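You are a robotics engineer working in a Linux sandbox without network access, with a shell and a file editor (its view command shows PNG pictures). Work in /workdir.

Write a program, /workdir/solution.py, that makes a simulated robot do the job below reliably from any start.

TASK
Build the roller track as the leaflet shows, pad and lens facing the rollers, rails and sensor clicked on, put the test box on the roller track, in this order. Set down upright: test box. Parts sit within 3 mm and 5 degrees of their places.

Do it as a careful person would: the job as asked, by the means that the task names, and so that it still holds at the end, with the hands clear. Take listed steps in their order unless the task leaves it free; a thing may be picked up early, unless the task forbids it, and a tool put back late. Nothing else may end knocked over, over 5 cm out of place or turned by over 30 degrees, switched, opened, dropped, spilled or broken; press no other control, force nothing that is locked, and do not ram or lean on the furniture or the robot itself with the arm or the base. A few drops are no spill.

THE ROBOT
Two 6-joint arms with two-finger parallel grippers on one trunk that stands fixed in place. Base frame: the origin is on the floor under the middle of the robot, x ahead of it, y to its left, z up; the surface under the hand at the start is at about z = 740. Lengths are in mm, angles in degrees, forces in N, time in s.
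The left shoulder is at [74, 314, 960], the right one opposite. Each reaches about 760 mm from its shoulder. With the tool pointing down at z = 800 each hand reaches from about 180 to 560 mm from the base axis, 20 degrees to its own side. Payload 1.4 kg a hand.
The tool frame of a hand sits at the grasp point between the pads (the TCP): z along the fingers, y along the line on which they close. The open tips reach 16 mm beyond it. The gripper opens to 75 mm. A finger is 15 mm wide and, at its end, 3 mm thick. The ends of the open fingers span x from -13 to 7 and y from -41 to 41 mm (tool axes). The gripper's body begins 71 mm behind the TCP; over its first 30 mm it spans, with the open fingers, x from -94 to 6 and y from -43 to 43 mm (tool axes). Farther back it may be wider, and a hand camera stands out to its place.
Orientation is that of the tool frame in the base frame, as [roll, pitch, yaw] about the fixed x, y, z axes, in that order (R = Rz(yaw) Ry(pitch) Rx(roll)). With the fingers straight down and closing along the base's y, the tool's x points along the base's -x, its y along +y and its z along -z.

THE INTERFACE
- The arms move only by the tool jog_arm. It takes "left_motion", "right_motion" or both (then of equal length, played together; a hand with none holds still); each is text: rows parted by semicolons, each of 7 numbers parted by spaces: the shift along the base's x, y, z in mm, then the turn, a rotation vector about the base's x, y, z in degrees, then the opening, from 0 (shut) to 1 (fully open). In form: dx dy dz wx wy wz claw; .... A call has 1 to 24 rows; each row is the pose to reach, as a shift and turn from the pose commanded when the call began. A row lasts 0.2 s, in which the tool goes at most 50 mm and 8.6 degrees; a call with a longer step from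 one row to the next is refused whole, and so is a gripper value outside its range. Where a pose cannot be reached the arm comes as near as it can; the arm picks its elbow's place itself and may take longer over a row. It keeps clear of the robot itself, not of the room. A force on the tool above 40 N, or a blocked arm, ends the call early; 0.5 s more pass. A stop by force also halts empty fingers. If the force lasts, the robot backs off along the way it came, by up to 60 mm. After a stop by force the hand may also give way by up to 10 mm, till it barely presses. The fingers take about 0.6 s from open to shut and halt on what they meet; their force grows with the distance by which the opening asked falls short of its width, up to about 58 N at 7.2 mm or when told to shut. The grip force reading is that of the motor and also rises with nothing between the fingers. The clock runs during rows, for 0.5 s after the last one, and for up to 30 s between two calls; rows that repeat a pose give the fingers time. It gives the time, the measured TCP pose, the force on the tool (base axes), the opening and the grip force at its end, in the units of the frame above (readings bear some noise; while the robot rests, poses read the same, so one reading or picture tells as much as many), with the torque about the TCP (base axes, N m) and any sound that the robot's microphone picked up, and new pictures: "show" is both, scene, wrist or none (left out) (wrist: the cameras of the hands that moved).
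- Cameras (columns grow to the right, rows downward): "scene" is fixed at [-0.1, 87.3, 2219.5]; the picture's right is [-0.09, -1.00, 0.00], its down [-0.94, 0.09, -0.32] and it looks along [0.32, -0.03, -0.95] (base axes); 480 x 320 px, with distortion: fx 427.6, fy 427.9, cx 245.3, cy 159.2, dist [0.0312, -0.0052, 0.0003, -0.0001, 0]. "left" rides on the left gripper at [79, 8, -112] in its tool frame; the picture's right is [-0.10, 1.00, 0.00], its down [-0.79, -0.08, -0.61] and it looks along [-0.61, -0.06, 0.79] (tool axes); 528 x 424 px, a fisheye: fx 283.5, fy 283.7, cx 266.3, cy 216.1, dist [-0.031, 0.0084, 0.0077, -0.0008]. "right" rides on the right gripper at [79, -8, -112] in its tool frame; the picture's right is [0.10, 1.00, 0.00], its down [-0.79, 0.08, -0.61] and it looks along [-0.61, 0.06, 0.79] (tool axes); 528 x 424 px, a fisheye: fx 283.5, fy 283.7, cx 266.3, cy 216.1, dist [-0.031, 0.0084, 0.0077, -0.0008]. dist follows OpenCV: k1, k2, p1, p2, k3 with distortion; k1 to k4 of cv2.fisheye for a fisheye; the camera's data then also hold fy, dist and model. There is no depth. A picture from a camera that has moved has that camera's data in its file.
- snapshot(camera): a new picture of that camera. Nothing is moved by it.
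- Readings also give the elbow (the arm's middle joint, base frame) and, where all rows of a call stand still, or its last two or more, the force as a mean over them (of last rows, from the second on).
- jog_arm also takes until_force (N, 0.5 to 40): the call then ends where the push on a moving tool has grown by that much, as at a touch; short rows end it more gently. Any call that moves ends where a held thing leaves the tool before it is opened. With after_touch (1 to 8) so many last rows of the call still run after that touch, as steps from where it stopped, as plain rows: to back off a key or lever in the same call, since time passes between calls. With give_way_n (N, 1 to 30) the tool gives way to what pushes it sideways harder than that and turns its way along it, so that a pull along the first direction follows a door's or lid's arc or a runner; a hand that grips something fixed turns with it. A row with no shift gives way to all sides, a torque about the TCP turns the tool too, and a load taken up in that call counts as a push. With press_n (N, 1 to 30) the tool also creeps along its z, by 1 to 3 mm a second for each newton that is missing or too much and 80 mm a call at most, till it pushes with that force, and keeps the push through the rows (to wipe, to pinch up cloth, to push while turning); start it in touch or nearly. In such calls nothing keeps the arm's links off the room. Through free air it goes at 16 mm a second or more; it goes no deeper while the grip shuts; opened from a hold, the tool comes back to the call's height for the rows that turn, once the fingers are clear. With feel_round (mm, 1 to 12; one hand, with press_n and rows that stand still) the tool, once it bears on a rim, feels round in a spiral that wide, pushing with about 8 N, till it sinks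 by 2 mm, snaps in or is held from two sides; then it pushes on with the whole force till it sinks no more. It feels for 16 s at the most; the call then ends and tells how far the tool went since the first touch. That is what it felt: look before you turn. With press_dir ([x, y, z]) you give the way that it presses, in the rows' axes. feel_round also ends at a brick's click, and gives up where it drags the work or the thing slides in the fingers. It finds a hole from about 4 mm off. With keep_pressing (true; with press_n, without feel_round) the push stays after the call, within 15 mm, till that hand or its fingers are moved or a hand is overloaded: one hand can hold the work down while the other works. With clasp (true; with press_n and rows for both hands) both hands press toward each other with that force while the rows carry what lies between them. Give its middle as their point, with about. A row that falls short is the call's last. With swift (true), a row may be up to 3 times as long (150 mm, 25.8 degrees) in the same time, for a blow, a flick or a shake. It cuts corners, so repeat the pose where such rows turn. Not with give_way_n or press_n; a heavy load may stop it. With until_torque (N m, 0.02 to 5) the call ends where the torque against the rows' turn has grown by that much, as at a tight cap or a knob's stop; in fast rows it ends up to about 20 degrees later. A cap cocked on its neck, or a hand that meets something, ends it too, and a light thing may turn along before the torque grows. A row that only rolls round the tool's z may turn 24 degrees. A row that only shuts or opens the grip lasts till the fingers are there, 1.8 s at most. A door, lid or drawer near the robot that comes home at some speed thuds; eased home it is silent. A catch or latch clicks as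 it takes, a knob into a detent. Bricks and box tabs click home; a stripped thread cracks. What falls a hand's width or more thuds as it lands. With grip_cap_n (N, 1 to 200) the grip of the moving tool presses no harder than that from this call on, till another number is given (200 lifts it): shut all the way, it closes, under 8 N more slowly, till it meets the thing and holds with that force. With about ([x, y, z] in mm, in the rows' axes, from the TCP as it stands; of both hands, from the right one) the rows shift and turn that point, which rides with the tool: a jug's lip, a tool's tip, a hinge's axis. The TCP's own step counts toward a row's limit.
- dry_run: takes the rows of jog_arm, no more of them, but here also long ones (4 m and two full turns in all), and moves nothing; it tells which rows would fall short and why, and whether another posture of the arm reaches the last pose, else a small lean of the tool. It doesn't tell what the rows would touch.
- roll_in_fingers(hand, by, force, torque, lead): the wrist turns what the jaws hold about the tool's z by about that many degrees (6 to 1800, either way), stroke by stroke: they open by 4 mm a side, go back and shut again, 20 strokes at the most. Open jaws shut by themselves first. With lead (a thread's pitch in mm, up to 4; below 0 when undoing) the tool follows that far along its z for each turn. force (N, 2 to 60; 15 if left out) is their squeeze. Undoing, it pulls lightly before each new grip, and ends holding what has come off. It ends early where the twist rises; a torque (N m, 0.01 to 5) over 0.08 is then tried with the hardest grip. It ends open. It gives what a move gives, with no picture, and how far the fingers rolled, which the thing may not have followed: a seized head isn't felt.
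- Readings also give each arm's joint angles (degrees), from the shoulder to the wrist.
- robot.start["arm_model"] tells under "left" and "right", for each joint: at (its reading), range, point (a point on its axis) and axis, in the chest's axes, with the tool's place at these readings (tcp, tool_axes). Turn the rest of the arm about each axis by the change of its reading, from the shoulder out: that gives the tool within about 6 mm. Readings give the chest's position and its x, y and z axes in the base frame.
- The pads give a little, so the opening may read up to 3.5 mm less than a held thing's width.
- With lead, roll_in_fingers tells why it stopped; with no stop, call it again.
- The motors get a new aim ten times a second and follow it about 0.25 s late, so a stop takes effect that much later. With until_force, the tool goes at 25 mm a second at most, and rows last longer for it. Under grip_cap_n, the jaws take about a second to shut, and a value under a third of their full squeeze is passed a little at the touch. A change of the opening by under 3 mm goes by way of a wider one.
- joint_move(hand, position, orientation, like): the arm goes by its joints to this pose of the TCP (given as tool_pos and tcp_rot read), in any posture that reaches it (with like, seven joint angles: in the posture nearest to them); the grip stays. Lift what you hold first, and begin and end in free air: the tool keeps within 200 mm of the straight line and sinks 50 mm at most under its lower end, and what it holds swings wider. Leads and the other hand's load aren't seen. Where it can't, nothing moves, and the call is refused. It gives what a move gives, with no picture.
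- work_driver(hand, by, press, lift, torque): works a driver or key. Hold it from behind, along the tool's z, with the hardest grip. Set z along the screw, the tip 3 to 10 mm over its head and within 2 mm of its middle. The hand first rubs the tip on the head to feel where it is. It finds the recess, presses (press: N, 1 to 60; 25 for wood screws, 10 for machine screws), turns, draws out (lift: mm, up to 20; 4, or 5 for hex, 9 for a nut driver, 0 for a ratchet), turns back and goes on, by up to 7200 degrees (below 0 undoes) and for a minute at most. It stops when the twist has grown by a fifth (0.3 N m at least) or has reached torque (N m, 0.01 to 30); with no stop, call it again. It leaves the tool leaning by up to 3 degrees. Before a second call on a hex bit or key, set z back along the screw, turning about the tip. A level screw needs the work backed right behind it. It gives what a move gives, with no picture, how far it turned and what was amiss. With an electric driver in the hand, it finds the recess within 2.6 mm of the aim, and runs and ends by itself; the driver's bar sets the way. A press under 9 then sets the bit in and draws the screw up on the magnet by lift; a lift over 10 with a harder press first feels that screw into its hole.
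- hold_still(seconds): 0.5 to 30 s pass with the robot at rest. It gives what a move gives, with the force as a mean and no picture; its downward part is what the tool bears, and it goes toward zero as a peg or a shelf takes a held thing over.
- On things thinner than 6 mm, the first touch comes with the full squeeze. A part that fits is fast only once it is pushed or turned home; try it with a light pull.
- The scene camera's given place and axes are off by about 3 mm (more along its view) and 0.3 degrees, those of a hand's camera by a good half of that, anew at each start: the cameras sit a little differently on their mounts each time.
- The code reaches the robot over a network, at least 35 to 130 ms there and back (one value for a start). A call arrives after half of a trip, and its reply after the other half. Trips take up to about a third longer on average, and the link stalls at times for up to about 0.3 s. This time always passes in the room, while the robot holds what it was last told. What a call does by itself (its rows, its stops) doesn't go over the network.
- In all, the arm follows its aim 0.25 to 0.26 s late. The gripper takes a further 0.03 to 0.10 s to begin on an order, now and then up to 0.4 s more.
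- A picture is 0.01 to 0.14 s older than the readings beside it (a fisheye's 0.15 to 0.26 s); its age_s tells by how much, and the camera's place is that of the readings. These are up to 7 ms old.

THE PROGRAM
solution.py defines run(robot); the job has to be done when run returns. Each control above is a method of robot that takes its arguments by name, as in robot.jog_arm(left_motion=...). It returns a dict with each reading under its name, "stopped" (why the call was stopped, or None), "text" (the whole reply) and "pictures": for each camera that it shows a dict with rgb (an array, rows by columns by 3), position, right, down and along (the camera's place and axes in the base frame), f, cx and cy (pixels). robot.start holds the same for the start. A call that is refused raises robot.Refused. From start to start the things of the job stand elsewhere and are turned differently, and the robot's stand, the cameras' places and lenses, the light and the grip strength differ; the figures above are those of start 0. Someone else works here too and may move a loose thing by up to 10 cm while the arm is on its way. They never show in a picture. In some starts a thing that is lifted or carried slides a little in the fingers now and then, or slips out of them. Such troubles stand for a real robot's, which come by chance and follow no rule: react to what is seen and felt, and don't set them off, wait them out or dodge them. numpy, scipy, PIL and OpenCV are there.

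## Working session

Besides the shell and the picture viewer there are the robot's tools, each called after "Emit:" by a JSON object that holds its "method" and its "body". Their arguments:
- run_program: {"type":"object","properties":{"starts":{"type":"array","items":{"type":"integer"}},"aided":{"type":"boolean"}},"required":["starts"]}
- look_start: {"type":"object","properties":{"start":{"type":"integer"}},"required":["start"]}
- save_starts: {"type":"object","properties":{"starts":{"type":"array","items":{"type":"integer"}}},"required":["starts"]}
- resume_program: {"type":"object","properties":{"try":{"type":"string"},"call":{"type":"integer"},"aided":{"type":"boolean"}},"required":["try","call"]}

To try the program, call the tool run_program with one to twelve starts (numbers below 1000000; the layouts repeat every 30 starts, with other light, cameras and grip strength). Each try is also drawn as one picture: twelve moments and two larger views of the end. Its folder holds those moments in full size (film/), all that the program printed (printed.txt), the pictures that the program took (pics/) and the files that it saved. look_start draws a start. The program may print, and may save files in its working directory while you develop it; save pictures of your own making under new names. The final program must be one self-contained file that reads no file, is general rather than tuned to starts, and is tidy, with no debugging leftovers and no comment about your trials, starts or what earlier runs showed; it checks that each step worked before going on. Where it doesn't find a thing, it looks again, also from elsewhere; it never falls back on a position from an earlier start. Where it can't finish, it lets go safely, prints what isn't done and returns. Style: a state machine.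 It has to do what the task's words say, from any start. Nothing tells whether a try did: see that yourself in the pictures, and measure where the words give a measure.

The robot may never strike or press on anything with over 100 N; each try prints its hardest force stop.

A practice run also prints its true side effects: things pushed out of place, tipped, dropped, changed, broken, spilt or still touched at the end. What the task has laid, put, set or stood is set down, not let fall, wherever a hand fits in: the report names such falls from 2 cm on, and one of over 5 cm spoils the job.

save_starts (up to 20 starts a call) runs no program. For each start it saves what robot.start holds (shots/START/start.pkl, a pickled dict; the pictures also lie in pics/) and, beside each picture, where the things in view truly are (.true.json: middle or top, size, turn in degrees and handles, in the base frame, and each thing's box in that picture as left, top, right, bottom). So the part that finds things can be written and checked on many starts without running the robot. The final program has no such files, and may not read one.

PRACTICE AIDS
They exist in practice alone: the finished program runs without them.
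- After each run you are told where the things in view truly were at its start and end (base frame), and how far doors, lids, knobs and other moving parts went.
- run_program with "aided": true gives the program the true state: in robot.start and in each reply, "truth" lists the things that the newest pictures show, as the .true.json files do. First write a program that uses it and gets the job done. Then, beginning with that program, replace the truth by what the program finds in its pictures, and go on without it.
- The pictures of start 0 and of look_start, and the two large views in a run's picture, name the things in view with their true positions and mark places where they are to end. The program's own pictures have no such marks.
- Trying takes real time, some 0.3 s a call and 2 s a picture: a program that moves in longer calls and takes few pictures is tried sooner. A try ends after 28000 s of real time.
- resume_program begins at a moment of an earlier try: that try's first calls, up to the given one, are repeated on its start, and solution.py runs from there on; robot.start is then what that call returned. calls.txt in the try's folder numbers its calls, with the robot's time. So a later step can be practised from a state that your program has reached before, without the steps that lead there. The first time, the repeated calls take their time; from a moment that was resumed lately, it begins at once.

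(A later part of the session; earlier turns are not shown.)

```bash
cd /workdir/dev; cat src/p1*.py src/p2*.py
```

```text
"""Builds the roller track of the leaflet and sets the test box on it.

The scene camera maps the table. Each part is then carried by a planned grasp; the hand camera fits
edge models of the part and of the frame, and the arm is steered by their difference.
Lengths are in mm, angles in degrees; poses are 4 x 4 matrices in the base frame.
"""
import copy
from contextlib import suppress
from dataclasses import dataclass
from functools import lru_cache
from itertools import product

import cv2
import numpy as np
from scipy import fft, ndimage
from scipy.spatial.transform import Rotation

TABLE = 740.0


class Trouble(Exception):
    """A step did not have the effect that it should have."""


# ---------------------------------------------------------------------------------------------
# Poses
# ---------------------------------------------------------------------------------------------

def rot(vector):
    vector = np.asarray(vector, float)
    return Rotation.from_rotvec(vector.reshape(-1, 3), degrees=True).as_matrix().reshape(vector.shape + (3,))


def rvec(R):
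    return Rotation.from_matrix(R).as_rotvec(degrees=True)


def pose(p=(0, 0, 0), R=np.eye(3)):
    p, R = np.asarray(p, float), np.asarray(R, float)
    T = np.zeros(np.broadcast_shapes(p.shape[:-1], R.shape[:-2]) + (4, 4))
    T[..., :3, :3], T[..., :3, 3], T[..., 3, 3] = R, p, 1
    return T


def turn(x=0, y=0, z=0):
    return pose(R=rot((x, y, z)))


def flat(x, y, yaw, z=TABLE):
    return pose((x, y, z), rot((0, 0, yaw)))


def yaw_of(T):
    return np.degrees(np.arctan2(-T[0, 1], T[1, 1]))


def upright(T):
    return T[2, 2] > 0.9


def level(T):
    """Whether one of the axes is vertical."""
    return np.abs(T[2, :3]).max() > 0.99


def raised(T, height):
    return pose((0, 0, height)) @ T


def inv(T):
    R = np.swapaxes(T[..., :3, :3], -1, -2)
    return pose(-(R @ T[..., :3, 3:])[..., 0], R)


def carry(T, points):
    """The points (n x 3) as moved by a pose, or by each of a stack of poses."""
    moved = np.asarray(points, float) @ np.swapaxes(T[..., :3, :3], -1, -2)
    return moved + (T[..., None, :3, 3] if T.ndim > 2 else T[:3, 3])


def twist(d):
    d = np.asarray(d, float)
    return pose(d[..., :3], rot(d[..., 3:]))


def untwist(T):
    return np.concatenate([T[..., :3, 3], rvec(T[..., :3, :3])], -1)


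def difference(A, B):
    """The shift and the rotation vector, in base axes, that lead from pose A to pose B."""
    return np.concatenate([B[..., :3, 3] - A[..., :3, 3],
                           rvec(B[..., :3, :3] @ np.swapaxes(A[..., :3, :3], -1, -2))], -1)


def displaced(T, d):
    """The inverse of difference: T shifted and turned about its own origin."""
    d = np.asarray(d, float)
    return pose(T[..., :3, 3] + d[..., :3], rot(d[..., 3:]) @ T[..., :3, :3])


def norm(v):
    return np.linalg.norm(v, axis=-1)


def close(A, B, distance, angle):
    d = difference(A, B)
    return norm(d[:3]) < distance and norm(d[3:]) < angle


def grid(*axes):
    return np.stack(np.meshgrid(*axes, indexing='ij'), -1).reshape(-1, len(axes)).astype(float)


def span(reach, step):
    count = int(reach / step)
    return np.arange(-count, count + 1) * step


# ---------------------------------------------------------------------------------------------
# Kinematics. A posture is (azimuth, wrist radius, wrist height, pitch, roll, spin).
# ---------------------------------------------------------------------------------------------

SIDE = {'left': 1, 'right': -1}
OTHER = {'left': 'right', 'right': 'left'}
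DOWN = np.diag([-1.0, 1.0, -1.0])
WRIST = np.array([44.0, 0.0, 166.3])
UPPER_ARM, FOREARM, FOREARM_BEND, WRIST_LINK = 264.0, 252.24, 13.76, 74.0
JOINT_LOW = np.array([-148, -88, FOREARM_BEND, -88, 2, -118])
JOINT_HIGH = np.array([173, 118, 175, 88, 178, 118])


def shoulder(hand):
    return np.array([60.0, 300.0 * SIDE[hand], 960.0])


def posture_of(hand, T):
    M = T[..., :3, :3] @ DOWN
    w = T[..., :3, 3] - T[..., :3, :3] @ WRIST - shoulder(hand)
    az = np.arctan2(w[..., 1], w[..., 0])
    c, s = np.cos(az)[..., None], np.sin(az)[..., None]
    ahead, across = c * M[..., 0, :] + s * M[..., 1, :], c * M[..., 1, :] - s * M[..., 0, :]
    return np.stack([np.degrees(az), np.hypot(w[..., 0], w[..., 1]), w[..., 2],
                     np.degrees(np.arctan2(ahead[..., 2], M[..., 2, 2])),
                     -np.degrees(np.arcsin(np.clip(across[..., 2], -1, 1))),
                     np.degrees(np.arctan2(across[..., 0], across[..., 1]))], -1)


def in_arm_plane(hand, u, radius, height):
    az = np.radians(u[..., 0])
    return shoulder(hand) + np.stack([radius * np.cos(az), radius * np.sin(az), height], -1)


def tool_of(hand, u):
    R = (rot(u[..., :1] * [0, 0, 1]) @ Rotation.from_euler('YXZ', u[..., 3:], degrees=True).as_matrix() @ DOWN)
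    return pose(in_arm_plane(hand, u, u[..., 1], u[..., 2]) + R @ WRIST, R)


def forearm_end(u):
    pitch = np.radians(u[..., 3])
    return u[..., 1] + WRIST_LINK * np.sin(pitch), u[..., 2] + WRIST_LINK * np.cos(pitch)


def joints_of(hand, u):
    """Joint angles of a posture; one that is out of reach gets an almost straight elbow."""
    radius, height = forearm_end(u)
    d = np.clip(np.hypot(radius - 20, height), 30, UPPER_ARM + FOREARM - 1)
    bend = np.degrees(np.arccos((d * d - UPPER_ARM ** 2 - FOREARM ** 2) / (2 * UPPER_ARM * FOREARM)))
    lean = np.degrees(np.arctan2(radius - 20, height)
                      - np.arccos((d * d + UPPER_ARM ** 2 - FOREARM ** 2) / (2 * d * UPPER_ARM)))
    elbow, s = bend + FOREARM_BEND, SIDE[hand]
    return np.stack([-s * u[..., 0], lean, elbow, u[..., 3] - lean - elbow + 180,
                     90 + s * u[..., 4], s * u[..., 5]], -1)


def room_in(q):
    """How far the joint that is nearest to its end is from it."""
    room = np.minimum(q - JOINT_LOW, JOINT_HIGH - q)
    room[..., 2] -= 15
    return room.min(-1)


def joint_room(hand, u):
    return room_in(joints_of(hand, u))


def within_limits(q):
    return np.clip(q, JOINT_LOW + 1, JOINT_HIGH - 1)


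def tool_at(hand, q):
    s, lean, fore = SIDE[hand], np.radians(q[..., 1]), np.radians(q[..., 1] + q[..., 2] - FOREARM_BEND)
    pitch = q[..., 1] + q[..., 2] + q[..., 3] - 180
    radius = 20 + UPPER_ARM * np.sin(lean) + FOREARM * np.sin(fore) - WRIST_LINK * np.sin(np.radians(pitch))
    height = UPPER_ARM * np.cos(lean) + FOREARM * np.cos(fore) - WRIST_LINK * np.cos(np.radians(pitch))
    return tool_of(hand, np.stack([-s * q[..., 0], radius, height, pitch, s * (q[..., 4] - 90), s * q[..., 5]], -1))


def joint_jacobian(hand, q):
    """Shift and turn of the tool for one degree of each joint."""
    return difference(tool_at(hand, q), tool_at(hand, q + 0.01 * np.eye(6))).T / 0.01


# ---------------------------------------------------------------------------------------------
# Models. The frame's x runs along the track toward the end stop, its y toward the sensor post.
# A part's origin is its middle; built in, its axes are those of the frame.
# ---------------------------------------------------------------------------------------------

def box_edges(box, skip=()):
    """The edges of a box (x0, x1, y0, y1, z0, z1), less those of the faces in skip, such as 'z0'."""
    limits = np.reshape(box, (3, 2)).astype(float)
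    edges = []
    for axis in range(3):
        i, j = (axis + 1) % 3, (axis + 2) % 3
        for m, n in ((0, 0), (0, 1), (1, 0), (1, 1)):
            if f'{"xyz"[i]}{m}' not in skip and f'{"xyz"[j]}{n}' not in skip:
                ends = np.zeros((2, 3))
                ends[:, axis], ends[:, i], ends[:, j] = limits[axis], limits[i, m], limits[j, n]
                edges.append(ends)
    return edges


def centred(x, y, z):
    return -x, x, -y, y, -z, z


class Shape:
    """A body as a camera sees it: boxes and cylinders that hide things, and the edges that show.

    A cylinder is (axis, middle, radius, half length), a ring is (axis, middle, radius).
    """

    def __init__(self, boxes=(), cylinders=(), lines=(), rings=(), step=2.5):
        self.boxes = np.sort(np.array(boxes, float).reshape(-1, 3, 2), axis=2)
        self.cylinders = [(axis, np.array(middle, float), radius, half) for axis, middle, radius, half in cylinders]
        points, tangents = [np.zeros((0, 3))], [np.zeros((0, 3))]
        for a, b in np.array(lines, float):
            count = max(1, round(norm(b - a) / step))
            points.append(a + np.outer((np.arange(count) + 0.5) / count, b - a))
            tangents.append(np.tile((b - a) / norm(b - a), (count, 1)))
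        for axis, middle, radius in rings:
            angle = np.linspace(0, 2 * np.pi, max(12, round(2 * np.pi * radius / step)), endpoint=False)[:, None]
            e1, e2 = np.eye(3)[(axis + 1) % 3], np.eye(3)[(axis + 2) % 3]
            points.append(middle + radius * (np.cos(angle) * e1 + np.sin(angle) * e2))
            tangents.append(np.cos(angle) * e2 - np.sin(angle) * e1)
        self.points, self.tangents = np.vstack(points), np.vstack(tangents)

    @classmethod
    def union(cls, members):
        """One shape from pairs of a shape and its offset."""
        whole = cls()
        whole.boxes = np.vstack([s.boxes + np.reshape(at, (3, 1)) for s, at in members])
        whole.cylinders = [(a, middle + at, r, h) for s, at in members for a, middle, r, h in s.cylinders]
        whole.points = np.vstack([s.points + at for s, at in members])
        whole.tangents = np.vstack([s.tangents for s, _ in members])
        return whole

    def outline(self, eye):
        """Edge points and their directions, with the cylinders' silhouettes as seen from eye."""
        points, tangents = [self.points], [self.tangents]
        for axis, middle, radius, half in self.cylinders:
            along = np.eye(3)[axis]
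            toward = (eye - middle) * (1 - along)
            ratio = min(radius / norm(toward), 0.99)
            toward /= norm(toward)
            count = max(2, round(half / 1.5))
            line = middle + radius * ratio * toward + np.outer((2 * np.arange(count) + 1) / count - 1, half * along)
            side = radius * np.sqrt(1 - ratio ** 2) * np.cross(along, toward)
            points += [line + side, line - side]
            tangents.append(np.tile(along, (2 * count, 1)))
        return np.vstack(points), np.vstack(tangents)

    def hides(self, eye, points, grow=-0.15):
        """Which of the points lie behind the body."""
        ray = points - eye
        ray[np.abs(ray) < 1e-9] = 1e-9
        end = 1 - 0.3 / norm(ray)
        a = (self.boxes[:, :, 0] - grow - eye) / ray[:, None]
        b = (self.boxes[:, :, 1] + grow - eye) / ray[:, None]
        enter, leave = np.minimum(a, b).max(2), np.maximum(a, b).min(2)
        hidden = ((enter < leave) & (enter < end[:, None]) & (leave > 0)).any(1)
        for axis, middle, radius, half in self.cylinders:
            origin, across = eye - middle, [(axis + 1) % 3, (axis + 2) % 3]
            square, mixed = (ray[:, across] ** 2).sum(1), ray[:, across] @ origin[across]
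            root = mixed ** 2 - square * (origin[across] @ origin[across] - (radius + grow) ** 2)
            root = np.sqrt(np.maximum(root, 0))
            a, b = (-half - grow - origin[axis]) / ray[:, axis], (half + grow - origin[axis]) / ray[:, axis]
            enter = np.maximum((-mixed - root) / square, np.minimum(a, b))
            leave = np.minimum((root - mixed) / square, np.maximum(a, b))
            hidden |= (enter < leave) & (enter < end) & (leave > 0)
        return hidden


SLOT_X = (np.arange(7) - 3) * 42.0
BRAKE_SLOT = 5
PLATE_TOP, ROLLER_TOP, AXLE_HEIGHT, CRADLE_AXLE_HEIGHT = 57.5, 56.0, 43.5, 26.0


def slotted_wall(x0, x1, y0, y1, z0, top, slots, chamfer):
    """Boxes and edges of a wall along x with slots (x, half width, bottom) cut into its top."""
    boxes, start = [], x0
    corners, skipped = [(x0, z0), (x0, top)], []
    for x, half, bottom in slots:
        boxes += [(start, x - half, y0, y1, z0, top - chamfer / 2), (x - half, x + half, y0, y1, z0, bottom)]
        start = x + half
        skipped += [len(corners), len(corners) + 4]
        corners += [(x - half - chamfer, top), (x - half, top - chamfer), (x - half, bottom),
                    (x + half, bottom), (x + half, top - chamfer), (x + half + chamfer, top)]
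    boxes.append((start, x1, y0, y1, z0, top - chamfer / 2))
    corners += [(x1, top), (x1, z0)]
    lines = [[(x, y0, z), (x, y1, z)] for x, z in corners]
    for y in (y0, y1):
        lines += [[(a[0], y, a[1]), (b[0], y, b[1])]
                  for i, (a, b) in enumerate(zip(corners, corners[1:])) if i not in skipped]
    return boxes, lines


def frame_shape():
    boxes, lines, cylinders, rings = [], [], [], []
    slots = [(x, 4.4, 39.5) for x in SLOT_X] + [(161, 7.6, 27.5)]
    for s in (1, -1):
        wall, edges = slotted_wall(-156, 187, 62 * s, 72 * s, 1, PLATE_TOP, slots, 1.5)
        flange = (-156, 187, 72 * s, 86.6 * s, 0, 2.5)
        boxes += wall + [flange]
        lines += edges + box_edges(flange, ['y0', 'z0']) + [[(-156, 62 * s, 1), (187, 62 * s, 1)]]
        cylinders += [(2, (x, 67 * s, 64.2), 2.9, 6.7) for x in (-105, 105)]
        rings += [(2, (x, 67 * s, 70.9), 2.9) for x in (-105, 105)]
    for box, skip in (((-150.8, -135.6, -62, 62, 1, 16.7), ['y0', 'y1']), ((127.2, 142.4, -62, 62, 1, 16.7), ['y0', 'y1']),
                      ((49.4, 76.7, 87.3, 112.5, 0, 57.2), ['z0']), ((59.3, 66.7, 96.3, 103.7, 57.2, 68.2), [])):
        boxes.append(box)
        lines += box_edges(box, skip)
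    return Shape(boxes, cylinders, lines, rings)


def cradle_shape():
    base = (-145, 145, -78, 78, 0, 7)
    boxes, lines = [base], box_edges(base)
    for s in (1, -1):
        wall, edges = slotted_wall(-145, 145, 62 * s, 72 * s, 7, 29, [(x, 4.5, 22) for x in SLOT_X], 0.01)
        boxes, lines = boxes + wall, lines + [e for e in edges if e[0][2] > 28.995 or e[1][2] > 28.995]
    return Shape(boxes, lines=lines, step=3)


def roller_shape():
    ends = (1, -1)
    return Shape(cylinders=[(1, (0, 0, 0), 12.5, 55.6)] + [(1, (0, 65.7 * s, 0), 4, 5.7) for s in ends], step=2,
                 rings=[(1, (0, y * s, 0), r) for s in ends for y, r in ((58.1, 11.3), (60, 9.35), (60, 4), (70.8, 3.5))])


def block_shape(half, extra=None, rings=(), step=2.5):
    boxes = [centred(*half)] + ([extra] if extra else [])
    return Shape(boxes, lines=[edge for box in boxes for edge in box_edges(box)], rings=rings, step=step)


def skin_of(half):
    """Points on the faces of a block, a little way in from its edges."""
    inner = [np.linspace(2.5 - h, h - 2.5, int(h / 4) + 2) for h in half]
    return np.vstack([grid(*inner[:axis], [-half[axis], half[axis]], *inner[axis + 1:]) for axis in range(3)])


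@dataclass(eq=False)
class Kind:
    """What is known beforehand about one sort of part.

    length is its longest axis, stride a twist of which each part changes its looks about equally, turns are the
    poses in which it is the same, lies its poses on the table: upright, and then fallen.
    """
    name: str
    colour: str
    half: tuple                 # half its size
    shape: Shape
    grips: list                 # (closing axis, grip point, width, cost)
    entry: float                # how far it sinks into its seat
    feet: list                  # where it meets its seat
    wiggle: tuple               # how far it is rubbed about to find its seat: along x, along y, round z
    aim: tuple                  # how near to its seat it has to be steered, along x and y
    play: tuple = (0, 0)        # whether its seat leaves it free along x and y
    click: bool = False
    front: bool = False         # whether it matters which way it faces
    marks: tuple = ()           # (colour, points) of what tells its front from its back, or its top from its foot
    round: bool = False
    gap: float = 10.0           # the room on each side between it and the open fingers
    squeeze: float = 200.0
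    eye: tuple = None           # a point that the hand camera should see while it is held
    falls: tuple = ()           # the turns by which it can topple

    def __post_init__(self):
        self.half = np.array(self.half, float)
        self.length = np.eye(3)[self.half.argmax()]
        self.stride = np.r_[12, 12, 12, np.minimum(800 / np.sqrt(self.half @ self.half - self.half ** 2), 25)]
        self.marked_faces = [np.trunc(1.01 * points.mean(0) / self.half) for _, points in self.marks]
        self.turns = [turn(z=angle) for angle in ([0] if self.front else [0, 180])]
        self.lies = [raised(np.eye(4), self.half[2])] + [
            raised(turn(*fall), -carry(turn(*fall), self.shape.points)[:, 2].min()) for fall in self.falls]
        if self.round:
            self.solids = [((0, 0, 0), (0, 49, 0), 12.5), ((0, 0, 0), (0, 68, 0), 4)]
            self.skin = np.vstack([carry(turn(y=angle), grid([0], span(50, 10), [12.5])) for angle in range(0, 360, 30)])
            self.normals = self.skin * (1, 0, 1) / 12.5
        else:
            self.solids, self.skin = [((0, 0, 0), self.half, 0)], skin_of(self.half)
            self.normals = np.trunc(self.skin / self.half)

    def nearest_side(self, T):
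        return max(self.lies[1:], key=lambda lie: lie[2, :3] @ T[2, :3])

    def nearest_lie(self, T):
        return max(self.lies, key=lambda lie: lie[2, :3] @ T[2, :3])


def roller_kind(name, colour):
    return Kind(name, colour, (12.5, 72, 12.5), roller_shape(), round=True, gap=5.5,
                grips=[(0, (0, y, z), 25, abs(y) / 10 + (z - 3) / 2) for y in (0, -22, 22) for z in (3, 9)],
                entry=25, feet=[(0, -67, 0), (0, 67, 0)], wiggle=(2.5, 1, 0.8), aim=(2.5, 1.4))


ROLLER = roller_kind('track roller', 'grey')
BRAKE = roller_kind('brake roller', 'blue')
RAIL = Kind('guide rail', 'blue', (142.5, 7, 13),
            block_shape((142.3, 7, 13), rings=[(2, (x, 0, z), 3.85) for x in (-105, 105) for z in (-13, 13)] * 2, step=2),
            grips=[(1, (x, 0, 8), 14, (x / 28) ** 2) for x in span(120, 15)], eye=(105, 0, 13),
            entry=13.5, feet=[(-105, 0, -13), (105, 0, -13)], wiggle=(3, 5, 0.7), aim=(2, 2.5), click=True,
            falls=((90, 0, 0), (-90, 0, 0)))
STOP = Kind('end stop', 'yellow', (7, 76, 31), block_shape((6.8, 75.5, 31), (-10.8, -6.8, -44, 44, -1, 25)),
            grips=[(0, (-2, y, 21), 18, abs(y) / 10) for y in (0, -25, 25)] + [(0, (0, y, 21), 14, 25) for y in (-64, 64)],
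            entry=30, feet=[(0, -67, -31), (0, 67, -31)], wiggle=(3, 0, 1), aim=(2.5, 1.5), play=(0, 1),
            front=True, marks=[('dark', grid([-9.5], span(36, 9), [8, 14, 20]))], falls=((0, 90, 0), (0, -83, 0)))
SENSOR = Kind('photo sensor', 'orange', (11, 9, 25), block_shape((10.6, 8.7, 24.8), (-7.7, 7.7, -9.5, -8.7, 6.5, 22.2), [(2, (0, 3, 25.6), 1.8)], 1.2),
              grips=[(axis, (0, 0, z), width, 4 * axis + (z - 9) / 2) for axis, width in ((0, 22), (1, 18)) for z in (9, 18)],
              entry=11, feet=[(0, 0, -25)], wiggle=(3.5, 3.5, 2), aim=(0.9, 0.9), click=True,
              front=True, marks=[('green', grid(span(0.7, 0.7), 3 + span(0.7, 0.7), [26]))],
              falls=((90, 0, 0), (-90, 0, 0), (0, 90, 0), (0, -90, 0)))
BOX = Kind('test box', 'brown', (65, 27.5, 35), block_shape((64.6, 27.2, 35), step=3), squeeze=30,
           grips=[(1, (x, 0, 19), 55, abs(x) / 3) for x in (0, -20, 20)],
           entry=6, feet=[(0, 0, -35)], wiggle=(0, 0, 0), aim=(1.5, 1.5), play=(1, 1),
           marks=[('ink', grid(span(36, 3), [y], [5, 7, 9, 11])) for y in (-27.5, 27.5)], falls=((90, 0, 0), (-90, 0, 0)))
STOCK = {ROLLER: 6, BRAKE: 1, RAIL: 2, STOP: 1, BOX: 1, SENSOR: 1}
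FRAME, CRADLE = frame_shape(), cradle_shape()

FRAME_SOLIDS = ([((15.5, y, 29), (171.5, 5, 28.7), 0) for y in (-67, 67)]
                + [((x, y, 58), (0, 0, 10.5), 3) for x in (-105, 105) for y in (-67, 67)]
                + [((x, 0, 8), (8, 62, 8.5), 0) for x in (-143, 135)]
                + [((63, 100, 29), (14, 12.5, 28.5), 0), ((63, 100, 63), (4, 4, 5.5), 0)])
CRADLE_SOLIDS = [((0, 0, 3.5), (145, 78, 3.5), 0)] + [((0, y, 14.5), (145, 5, 14.5), 0) for y in (-67, 67)]


def leaflet_steps():
    """The leaflet's order of work: each step is a kind of part and its seats in the frame."""
    return [(ROLLER, [pose((x, 0, AXLE_HEIGHT)) for x in np.delete(SLOT_X, BRAKE_SLOT)]),
            (BRAKE, [pose((SLOT_X[BRAKE_SLOT], 0, AXLE_HEIGHT))]),
            (RAIL, [pose((0, y, 71)) for y in (67, -67)]),
            (STOP, [pose((161, 0, 59))]),
            (SENSOR, [pose((63, 100, 83))]),
            (BOX, [pose((0, 0, 91))])]


# The gripper, in tool axes. A finger's section is (z, thickness, x of its back edge).
FINGER = np.array([(16, 3.0, -6), (14, 3.1, -6.1), (8, 4.15, -13.2), (0, 5.6, -21.1), (-10, 7.3, -29.1),
                   (-22, 12.1, -39.1), (-34, 17.1, -49.1), (-46, 22.1, -62), (-58, 24.5, -88)])
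FINGER_FRONT, FULL_OPENING = 6.5, 75.0
SHUT_TIPS = pose((0, 0, 18))
GAZE = np.array([-0.21, 0, 0.978])      # the hand camera's line of sight that is clear of the fingers
CAMERA_PLACE = np.array([79, 0, -112])
MOUNT = {'left': pose((79, 7.8, -111.7), rot((-28.46, -31.37, 91.74))),
         'right': pose((79, -7.8, -111.7), rot((-30.58, -27.71, 81.06)))}


def finger_shape(opening):
    """The edges of the fingers that stand out against the table."""
    lines = []
    for s in (1, -1):
        outer = [(6, s * (opening / 2 + thick), z) for z, thick, _ in FINGER[1:-1]]
        back = [(x, s * (opening / 2 + 0.04 * (16 - z)), z) for z, _, x in FINGER[1:-2]]
        tip = [(3, s * (opening / 2 + 0.5), 21.3), (3, s * (opening / 2 + 2), 21.3)]
        lines += [*zip(outer, outer[1:]), *zip(back, back[1:])] + 4 * [tip]
    return Shape(lines=lines, step=1.5)


@lru_cache(None)
def gripper_balls(opening):
    """Balls (x, y, z, radius) that fill the gripper."""
    balls = []
    for z in (14.5, 11, 7, 2, -4, -11, -19, -28, -38, -48):
        thick, back = (np.interp(-z, -FINGER[:, 0], FINGER[:, i]) for i in (1, 2))
        y = opening / 2 + 0.04 * (16 - z) + thick / 2
        for x in np.linspace(back + thick / 2, FINGER_FRONT - thick / 2, 4 if z > 5 or z < -30 else 5):
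            balls += [(x, y, z, thick / 2), (x, -y, z, thick / 2)]
    balls += [(x, y, -72, 17) for x in (-79, -56, -32, -9) for y in (-35, 0, 35)]
    balls += [(-44, 0, z, 33) for z in (-100, -130, -166)]
    balls += [(x, 0, -120, 15) for x in (5, 30, 55)] + [(85, 0, -120, 25)]
    return np.array(balls)


def arm_balls(hand, u):
    """Balls that fill the wrist and the forearm, for a stack of postures."""
    pitch, lean = np.radians(u[:, 3]), np.radians(joints_of(hand, u)[:, 1])
    end, elbow = np.array(forearm_end(u)), np.array([20 + UPPER_ARM * np.sin(lean), UPPER_ARM * np.cos(lean)])
    motor = np.array([u[:, 1] + 65 * np.cos(pitch), u[:, 2] - 65 * np.sin(pitch)])
    middles = [motor] + [end + (elbow - end) * part for part in (0, 0.25, 0.5, 0.75, 1)]
    return np.stack([in_arm_plane(hand, u, *m) for m in middles], 1), np.array([36, 45, 45, 45, 45, 45])
```

```bash
cd /workdir/dev; cat src/p7*.py
```

```text
# ---------------------------------------------------------------------------------------------
# Moving about and seeing from the hand
# ---------------------------------------------------------------------------------------------

CAMERA_TURNS = grid([0], [0], [-8, 0, 8], span(6, 0.6), span(6, 0.6), span(3, 1.5))
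FIRST_CAMERA_TURNS = grid([0], [0], span(16, 16), span(11, 0.6), span(11, 0.6), span(9, 1.5))
TABLE_SHIFTS = grid(span(20, 2.5), span(20, 2.5), span(8, 4), [0], [0], span(9, 3))
SEAT_SHIFTS = grid(span(10, 2), span(10, 2), span(14, 2), [0], [0], [0])
AIR_SHIFTS = grid(span(20, 2.5), span(20, 2.5), span(20, 2.5), [0], [0], span(4, 4))
SLIDES = grid(span(14, 2), span(1.5, 1.5), span(12, 2), [0], span(14, 2), [0])


class Worker:
    """The two arms and the map.

    arm is the one at work. held is the pose in its tool of the part that it holds, gripped that pose as it was when
    the fingers shut or the part last slid. giver is the arm that holds a part out for the other to take.
    """

    def __init__(self, robot):
        self.robot, self.site = robot, Site()
        self.arms = {hand: Arm(robot, hand, self.site.sightings[hand]) for hand in SIDE}
        self.arm, self.move, self.held, self.gripped = self.arms['right'], None, None, None
        self.giver = None

    def load(self):
        return None if self.held is None else self.move.thing

    def travel(self, T, pace=1.0):
        arm, balls = self.arm, gripper_balls(round(max(self.arm.opening, self.arm.claw * FULL_OPENING)))
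        if self.load():
            load = part_balls(self.load().kind)
            balls = np.vstack([balls, np.c_[carry(self.held, load[:, :3]), load[:, 3] + 8]])
        arm.follow(route(arm.hand, arm.aim, arm.aim_for(T), balls, self.site.obstacles(self.load())), pace)

    def park(self, hand):
        self.arm = self.arms[hand]
        if not self.arm.parked:
            self.travel(parking(hand, np.array(self.robot.start['pictures']['scene']['position'])))
            self.arm.parked = True

    def take_turn(self, hand):
        if not self.giver:
            self.park(OTHER[hand])
        self.arm = self.arms[hand]

    def look_at(self, point, distance, **wishes):
        hand, T = viewpoint(self.site, point, distance, **wishes)
        self.take_turn(hand)
        self.site.shunned[hand].append(T)       # it stays on the list only if the arm does not get there
        self.travel(T)
        self.site.shunned[hand].pop()
        if self.arm.claw < 1:
            self.arm.set_opening(FULL_OPENING)
        return self.arm.look()

    def look_over(self, thing, distance, rays, faces=()):
        """Looks at a part, or at one of its faces, from another side than along the rays, and adds the new ray to them."""
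        kind, R, middle = thing.kind, thing.T[:3, :3], thing.T[:3, 3]
        if thing.fallen:
            view = self.look_at(middle, distance + kind.half.max(), unlike=rays, length=R @ (kind.length * kind.half),
                                faces=[R @ face for face in faces])
        else:
            view = self.look_at(middle + (0, 0, kind.half[2]), distance, unlike=rays)
        rays.append(self.arm.ray())
        return view

    def hiders(self, view, but=()):
        """The shapes that may hide something else in a view, with their poses in the camera's axes."""
        return [(thing.kind.shape, inv(self.arm.mount) @ self.held if thing is self.load() else inv(view.T) @ thing.T)
                for thing in self.site.things if thing not in but]

    def surroundings(self, view, thing):
        return self.hiders(view, [thing]) + [(FRAME, inv(view.T) @ self.site.frame)]

    def fix_on_frame(self, view, wide=True):
        """Finds the camera's true pose from the frame and what is built into it."""
        shape, inside = self.site.model(self.site.frame, self.load())
        expected = inv(view.T) @ self.site.frame
        others = self.hiders(view, inside + [t for t in self.site.things if t is not self.load() and self.site.rests_in(self.site.cradle, t)])
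        turns = CAMERA_TURNS if self.arm.sightings.places else FIRST_CAMERA_TURNS
        starts = [expected] + (search(view, shape, expected, np.eye(4), turns, others) if wide else [])
        fit = best_fit(view, shape, starts, expected, inv(self.arm.mount), (6, 6, 6, 2, 2, 2), others)
        if not fit.good(0.5, 80):
            if wide:
                raise Trouble('the frame is not seen')
            return self.fix_on_frame(view)
        self.arm.anchor(view, self.site.frame @ inv(fit.M))

    def fit_standing(self, view, shape, guesses, others):
        """The fit of a shape that stands on the table near one of the guesses."""
        fits = []
        for T in guesses:
            expected, about = inv(view.T) @ T, inv(view.T) @ pose(T[:3, 3])
            starts = [expected] + search(view, shape, expected, about, TABLE_SHIFTS, others, 1 + 2 // len(guesses))
            fits.append(best_fit(view, shape, starts, expected, about, (20, 20, 4, 1, 1, 10), others))
        return max(fits, key=lambda fit: fit.share)

    def find_cradle(self, view):
        site = self.site
        shape, inside = site.model(site.cradle, self.load())
        fit = self.fit_standing(view, shape, [site.cradle], self.hiders(view, inside))
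        if not fit.good(0.55, 80):
            raise Trouble('the cradle is not where it was')
        T = levelled(view.T @ fit.M, site.cradle)
        self.arm.anchor(view, T @ inv(fit.M))
        for roller in inside:
            roller.T = T @ inv(site.cradle) @ roller.T
        site.cradle = T

    def find_by_colour(self, view, thing):
        return find_block(view.without(known_blocks(self.site, thing)), thing.kind, (thing.T[:2, 3], (120, 120)))

    def find_on_table(self, view, thing, wide):
        """Finds a loose part by its edges, and with wide also by its colour all around."""
        kind, others, guesses = thing.kind, self.surroundings(view, thing), [thing.T]
        if wide and upright(thing.T):
            T, score = self.find_by_colour(view, thing)
            log('   colour', round(score, 2), difference(thing.T, T)[:2], round(yaw_of(T) - yaw_of(thing.T)))
            guesses += [T @ turn(z=angle) for angle in ((0, 22.5, 45, 67.5) if kind is SENSOR else (0,))]
        fit = self.fit_standing(view, kind.shape, guesses, others)
        if kind.front and wide and upright(thing.T):
            fit = self.tell_front(view, thing, levelled(view.T @ fit.M, thing.T), others)
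        T = levelled(view.T @ fit.M, thing.T)
        if not (fit.good(0.55, 20) and colour_share(view, kind, view.T @ fit.M, others) > 0.45 and (wide or close(T, thing.T, 7, 4))):
            if wide:
                raise Trouble(f'the {kind.name} is not where it was')
            return self.find_on_table(view, thing, True)
        self.arm.anchor(view, T @ inv(fit.M))
        thing.T = facing_like(kind, T, thing.T)

    def tell_front(self, view, thing, T, others):
        """Of the fits that differ by whole sides of the part, the one that agrees with its mark."""
        kind = thing.kind
        poses = [T @ turn(z=angle) for angle in range(0, 360, 90 if kind is SENSOR else 180)]
        fits = [self.fit_standing(view, kind.shape, [T], others) for T in poses]
        ratings = [fit.share + mark_rating(view, kind, view.T @ fit.M, others)
                   + 0.3 * (thing.sure and close(T, thing.T, 20, 20)) for T, fit in zip(poses, fits)]
        log('   facing', np.array2string(np.array(ratings), precision=2))
        thing.sure = np.diff(sorted(ratings))[-1] > 0.25
        return fits[np.argmax(ratings)]

    def find_fallen(self, view, thing):
        """Finds how a part that has slipped out has come to rest.

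        Where the picture leaves a choice, it is level, faces as it did, and has toppled the way that it has moved.
        """
        kind, others, hunt, options = thing.kind, self.surroundings(view, thing), Hunt(self.site, view, thing), []
        for score, T in hunt.guesses():
            expected = inv(view.T) @ T
            fit = refine(view, kind.shape, expected, expected, expected, kind.stride / 3, others, (3, 2, 1.2, 0.7))
            T = view.T @ fit.M
            colour = fit.good(0.5, 20) and colour_share(view, kind, T, others)
            if colour > 0.4:
                lack = max(hunt.unrest(rested(kind, T)[None])[0] - 3, 0)
                lean = T[:3, 2] @ (thing.T[:3, 2] + np.tanh((T - thing.T)[:3, 3] * (1, 1, 0) / 20) / 2)
                likely = 0.1 * level(T) + 0.02 * lean - 0.06 * (T[2, 2] < -0.9 and upright(thing.T)) - lack / 50
                options.append((fit.share + colour + (score + mark_rating(view, kind, T, others)) / 2 + likely, fit.M))
                log('   lie', T[:3, 2], T[:3, 3], '%.2f %.2f %.2f %.1f = %.2f' % (colour, fit.share, mark_rating(view, kind, T, others), lack, options[-1][0])) if 'ALL' in globals() else None
        if not options:
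            raise Trouble(f'the {kind.name} is not where it fell')
        best, M = max(options, key=lambda option: option[0])
        thing.T = rested(kind, view.T @ M)
        self.arm.anchor(view, thing.T @ inv(M))
        axes = [0, 2] if kind.front and upright(thing.T) else [2]
        rivals = [rating for rating, other in options if (other * M)[:3, axes].sum(0).min() < 0.5]
        thing.sure = not kind.marks or max(rivals, default=0) < best - 0.15
        thing.fallen = not thing.sure
        log('   lie', thing.T[:3, 2], thing.T[:3, 3], '%.2f %.2f' % (best, max(rivals, default=0)))

    def find_offered(self, view, thing):
        """Finds the camera's true pose from the part that the other hand holds out."""
        view.cover_gripper(inv(self.giver.true()) @ view.T, self.giver.opening)
        shape, expected = thing.kind.shape, inv(view.T) @ thing.T
        starts = [expected] + search(view, shape, expected, expected, AIR_SHIFTS)
        fit = best_fit(view, shape, starts, expected, expected, (12, 12, 12, 3, 3, 3))
        if not (fit.good(0.55, 30) and colour_share(view, thing.kind, view.T @ fit.M) > 0.45):
            raise Trouble(f'the {thing.kind.name} is not seen in the other hand')
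        self.arm.anchor(view, thing.T @ inv(fit.M))

    def find_in_holder(self, view, thing, holder):
        """Finds a part in or on the frame or the cradle; the camera's pose is known."""
        kind, (shape, inside) = thing.kind, self.site.model(holder, thing)
        others = self.hiders(view, inside + [thing]) + [(shape, inv(view.T) @ holder)]
        expected = inv(view.T) @ thing.T
        starts = [expected] + search(view, kind.shape, expected, expected, SEAT_SHIFTS, others, 2)
        lengthwise = 1 if kind is STOP and not view.looks_down_on(thing.T) else 4
        spread = (3, lengthwise, 3, 2, 2, 2) if level(thing.T) else kind.stride / 3
        fit = best_fit(view, kind.shape, starts, expected, expected, spread, others, trust=0.2)
        T = view.T @ fit.M
        if not (fit.good(0.35 if kind is ROLLER else 0.5, 15) and colour_share(view, kind, T, others) > 0.4
                or kind is ROLLER and fit.good(0.62, 60)):
            raise Trouble(f'the {kind.name} is not where it should be')
        slot = min(self.site.slots(holder), key=lambda slot: norm(slot[:3, 3] - T[:3, 3]))
        off = carry(inv(slot) @ T, kind.feet)
        sunk = kind.round and np.abs(off[:, ::2]).max() < 7
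        thing.T = pose(carry(slot, (0, off[:, 1].mean(), 0)), thing.T[:3, :3]) if sunk else T

    def find(self, view, thing, wide=True):
        """Brings the pose of a part up to date."""
        site = self.site
        if self.giver:
            self.find_offered(view, thing)
        elif thing.fallen:
            with suppress(Trouble):
                self.fix_on_frame(view)
            self.find_fallen(view, thing)
        elif site.rests_in(site.cradle, thing):
            self.find_cradle(view)
            self.find_in_holder(view, thing, site.cradle)
        elif site.over_frame(thing) and not site.on_table(thing):
            self.fix_on_frame(view, wide)
            self.find_in_holder(view, thing, site.frame)
        elif site.over_frame(thing, 80) and thing.sure and self.hidden(view, thing):
            self.fix_on_frame(view, wide)
        else:
            if site.over_frame(thing, 80):
                with suppress(Trouble):
                    self.fix_on_frame(view, wide)
            if level(thing.T) and site.on_table(thing):
                self.find_on_table(view, thing, wide)
            else:
                self.find_in_holder(view, thing, site.frame)

    def hidden(self, view, thing):
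        return shown(view, inv(view.T) @ thing.T, thing.kind.skin, self.surroundings(view, thing))[1].mean() < 0.22

    def neighbours_moved(self, view):
        """Follows the other loose parts near the hand, which someone may have shifted: whether any was."""
        site, moved = self.site, False
        for thing in site.things:
            if thing is not self.move.thing and site.on_table(thing) and upright(thing.T) and norm(thing.T[:2, 3] - view.T[:2, 3]) < 330:
                T, score = self.find_by_colour(view, thing)
                far = norm(T[:2, 3] - thing.T[:2, 3]) > 25 * (1 + thing.shifts)
                if far and score > 0.45 and colour_share(view, thing.kind, thing.T) < 0.3:
                    log('   MOVED', thing.kind.name, thing.T[:2, 3], T[:2, 3], round(score, 2))
                    thing.T, thing.sure, moved = T, not thing.kind.front, True
                    thing.shifts += 1
        return moved

    def find_in_hand(self, view, wide):
        """Brings held up to date. Without wide, a part that is too hidden is taken to sit as before."""
        kind, about = self.move.thing.kind, inv(self.arm.mount)
        expected = about @ self.gripped
        others = [(self.site.model(self.site.frame, self.move.thing)[0], inv(view.T) @ self.site.frame)]
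        firm = best_fit(view, kind.shape, [about @ self.held], expected, about, (1.8, 1, 1.8, 0.5, 1.4, 0.5), others)
        starts = [firm.M] + search(view, kind.shape, expected, about, SLIDES, others, 2 if wide else 1)
        slid = best_fit(view, kind.shape, starts, expected, about, (5, 1.5, 5, 0.5, 5, 0.5), others)
        better = slid.share > firm.share + 0.04 + 3.5 / (firm.count + 1)
        fit = slid if better and (slid.count > 0.7 * firm.count or not firm.good(0.45, 15)) else firm
        if wide and not fit.good(0.45, 15):
            fit = slid = best_fit(view, kind.shape, starts, expected, about, (6, 3, 6, 5, 6, 5), others)
        if fit.good(0.45, 15) and (kind is ROLLER or colour_share(view, kind, view.T @ fit.M, others) > 0.4):
            self.held = self.arm.mount @ fit.M
            self.gripped = self.held if fit is slid else self.gripped
        elif wide:
            raise Trouble(f'the {kind.name} is not seen in the hand')

    def gripping(self, excess=3):
        return self.move.width - 5.5 < self.arm.opening < self.move.width + excess

    def check_grip(self, excess=3):
        if not self.gripping(excess):
            raise Trouble(f'the grip is {self.arm.opening:.1f} mm wide, not {self.move.width:.0f}')
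```

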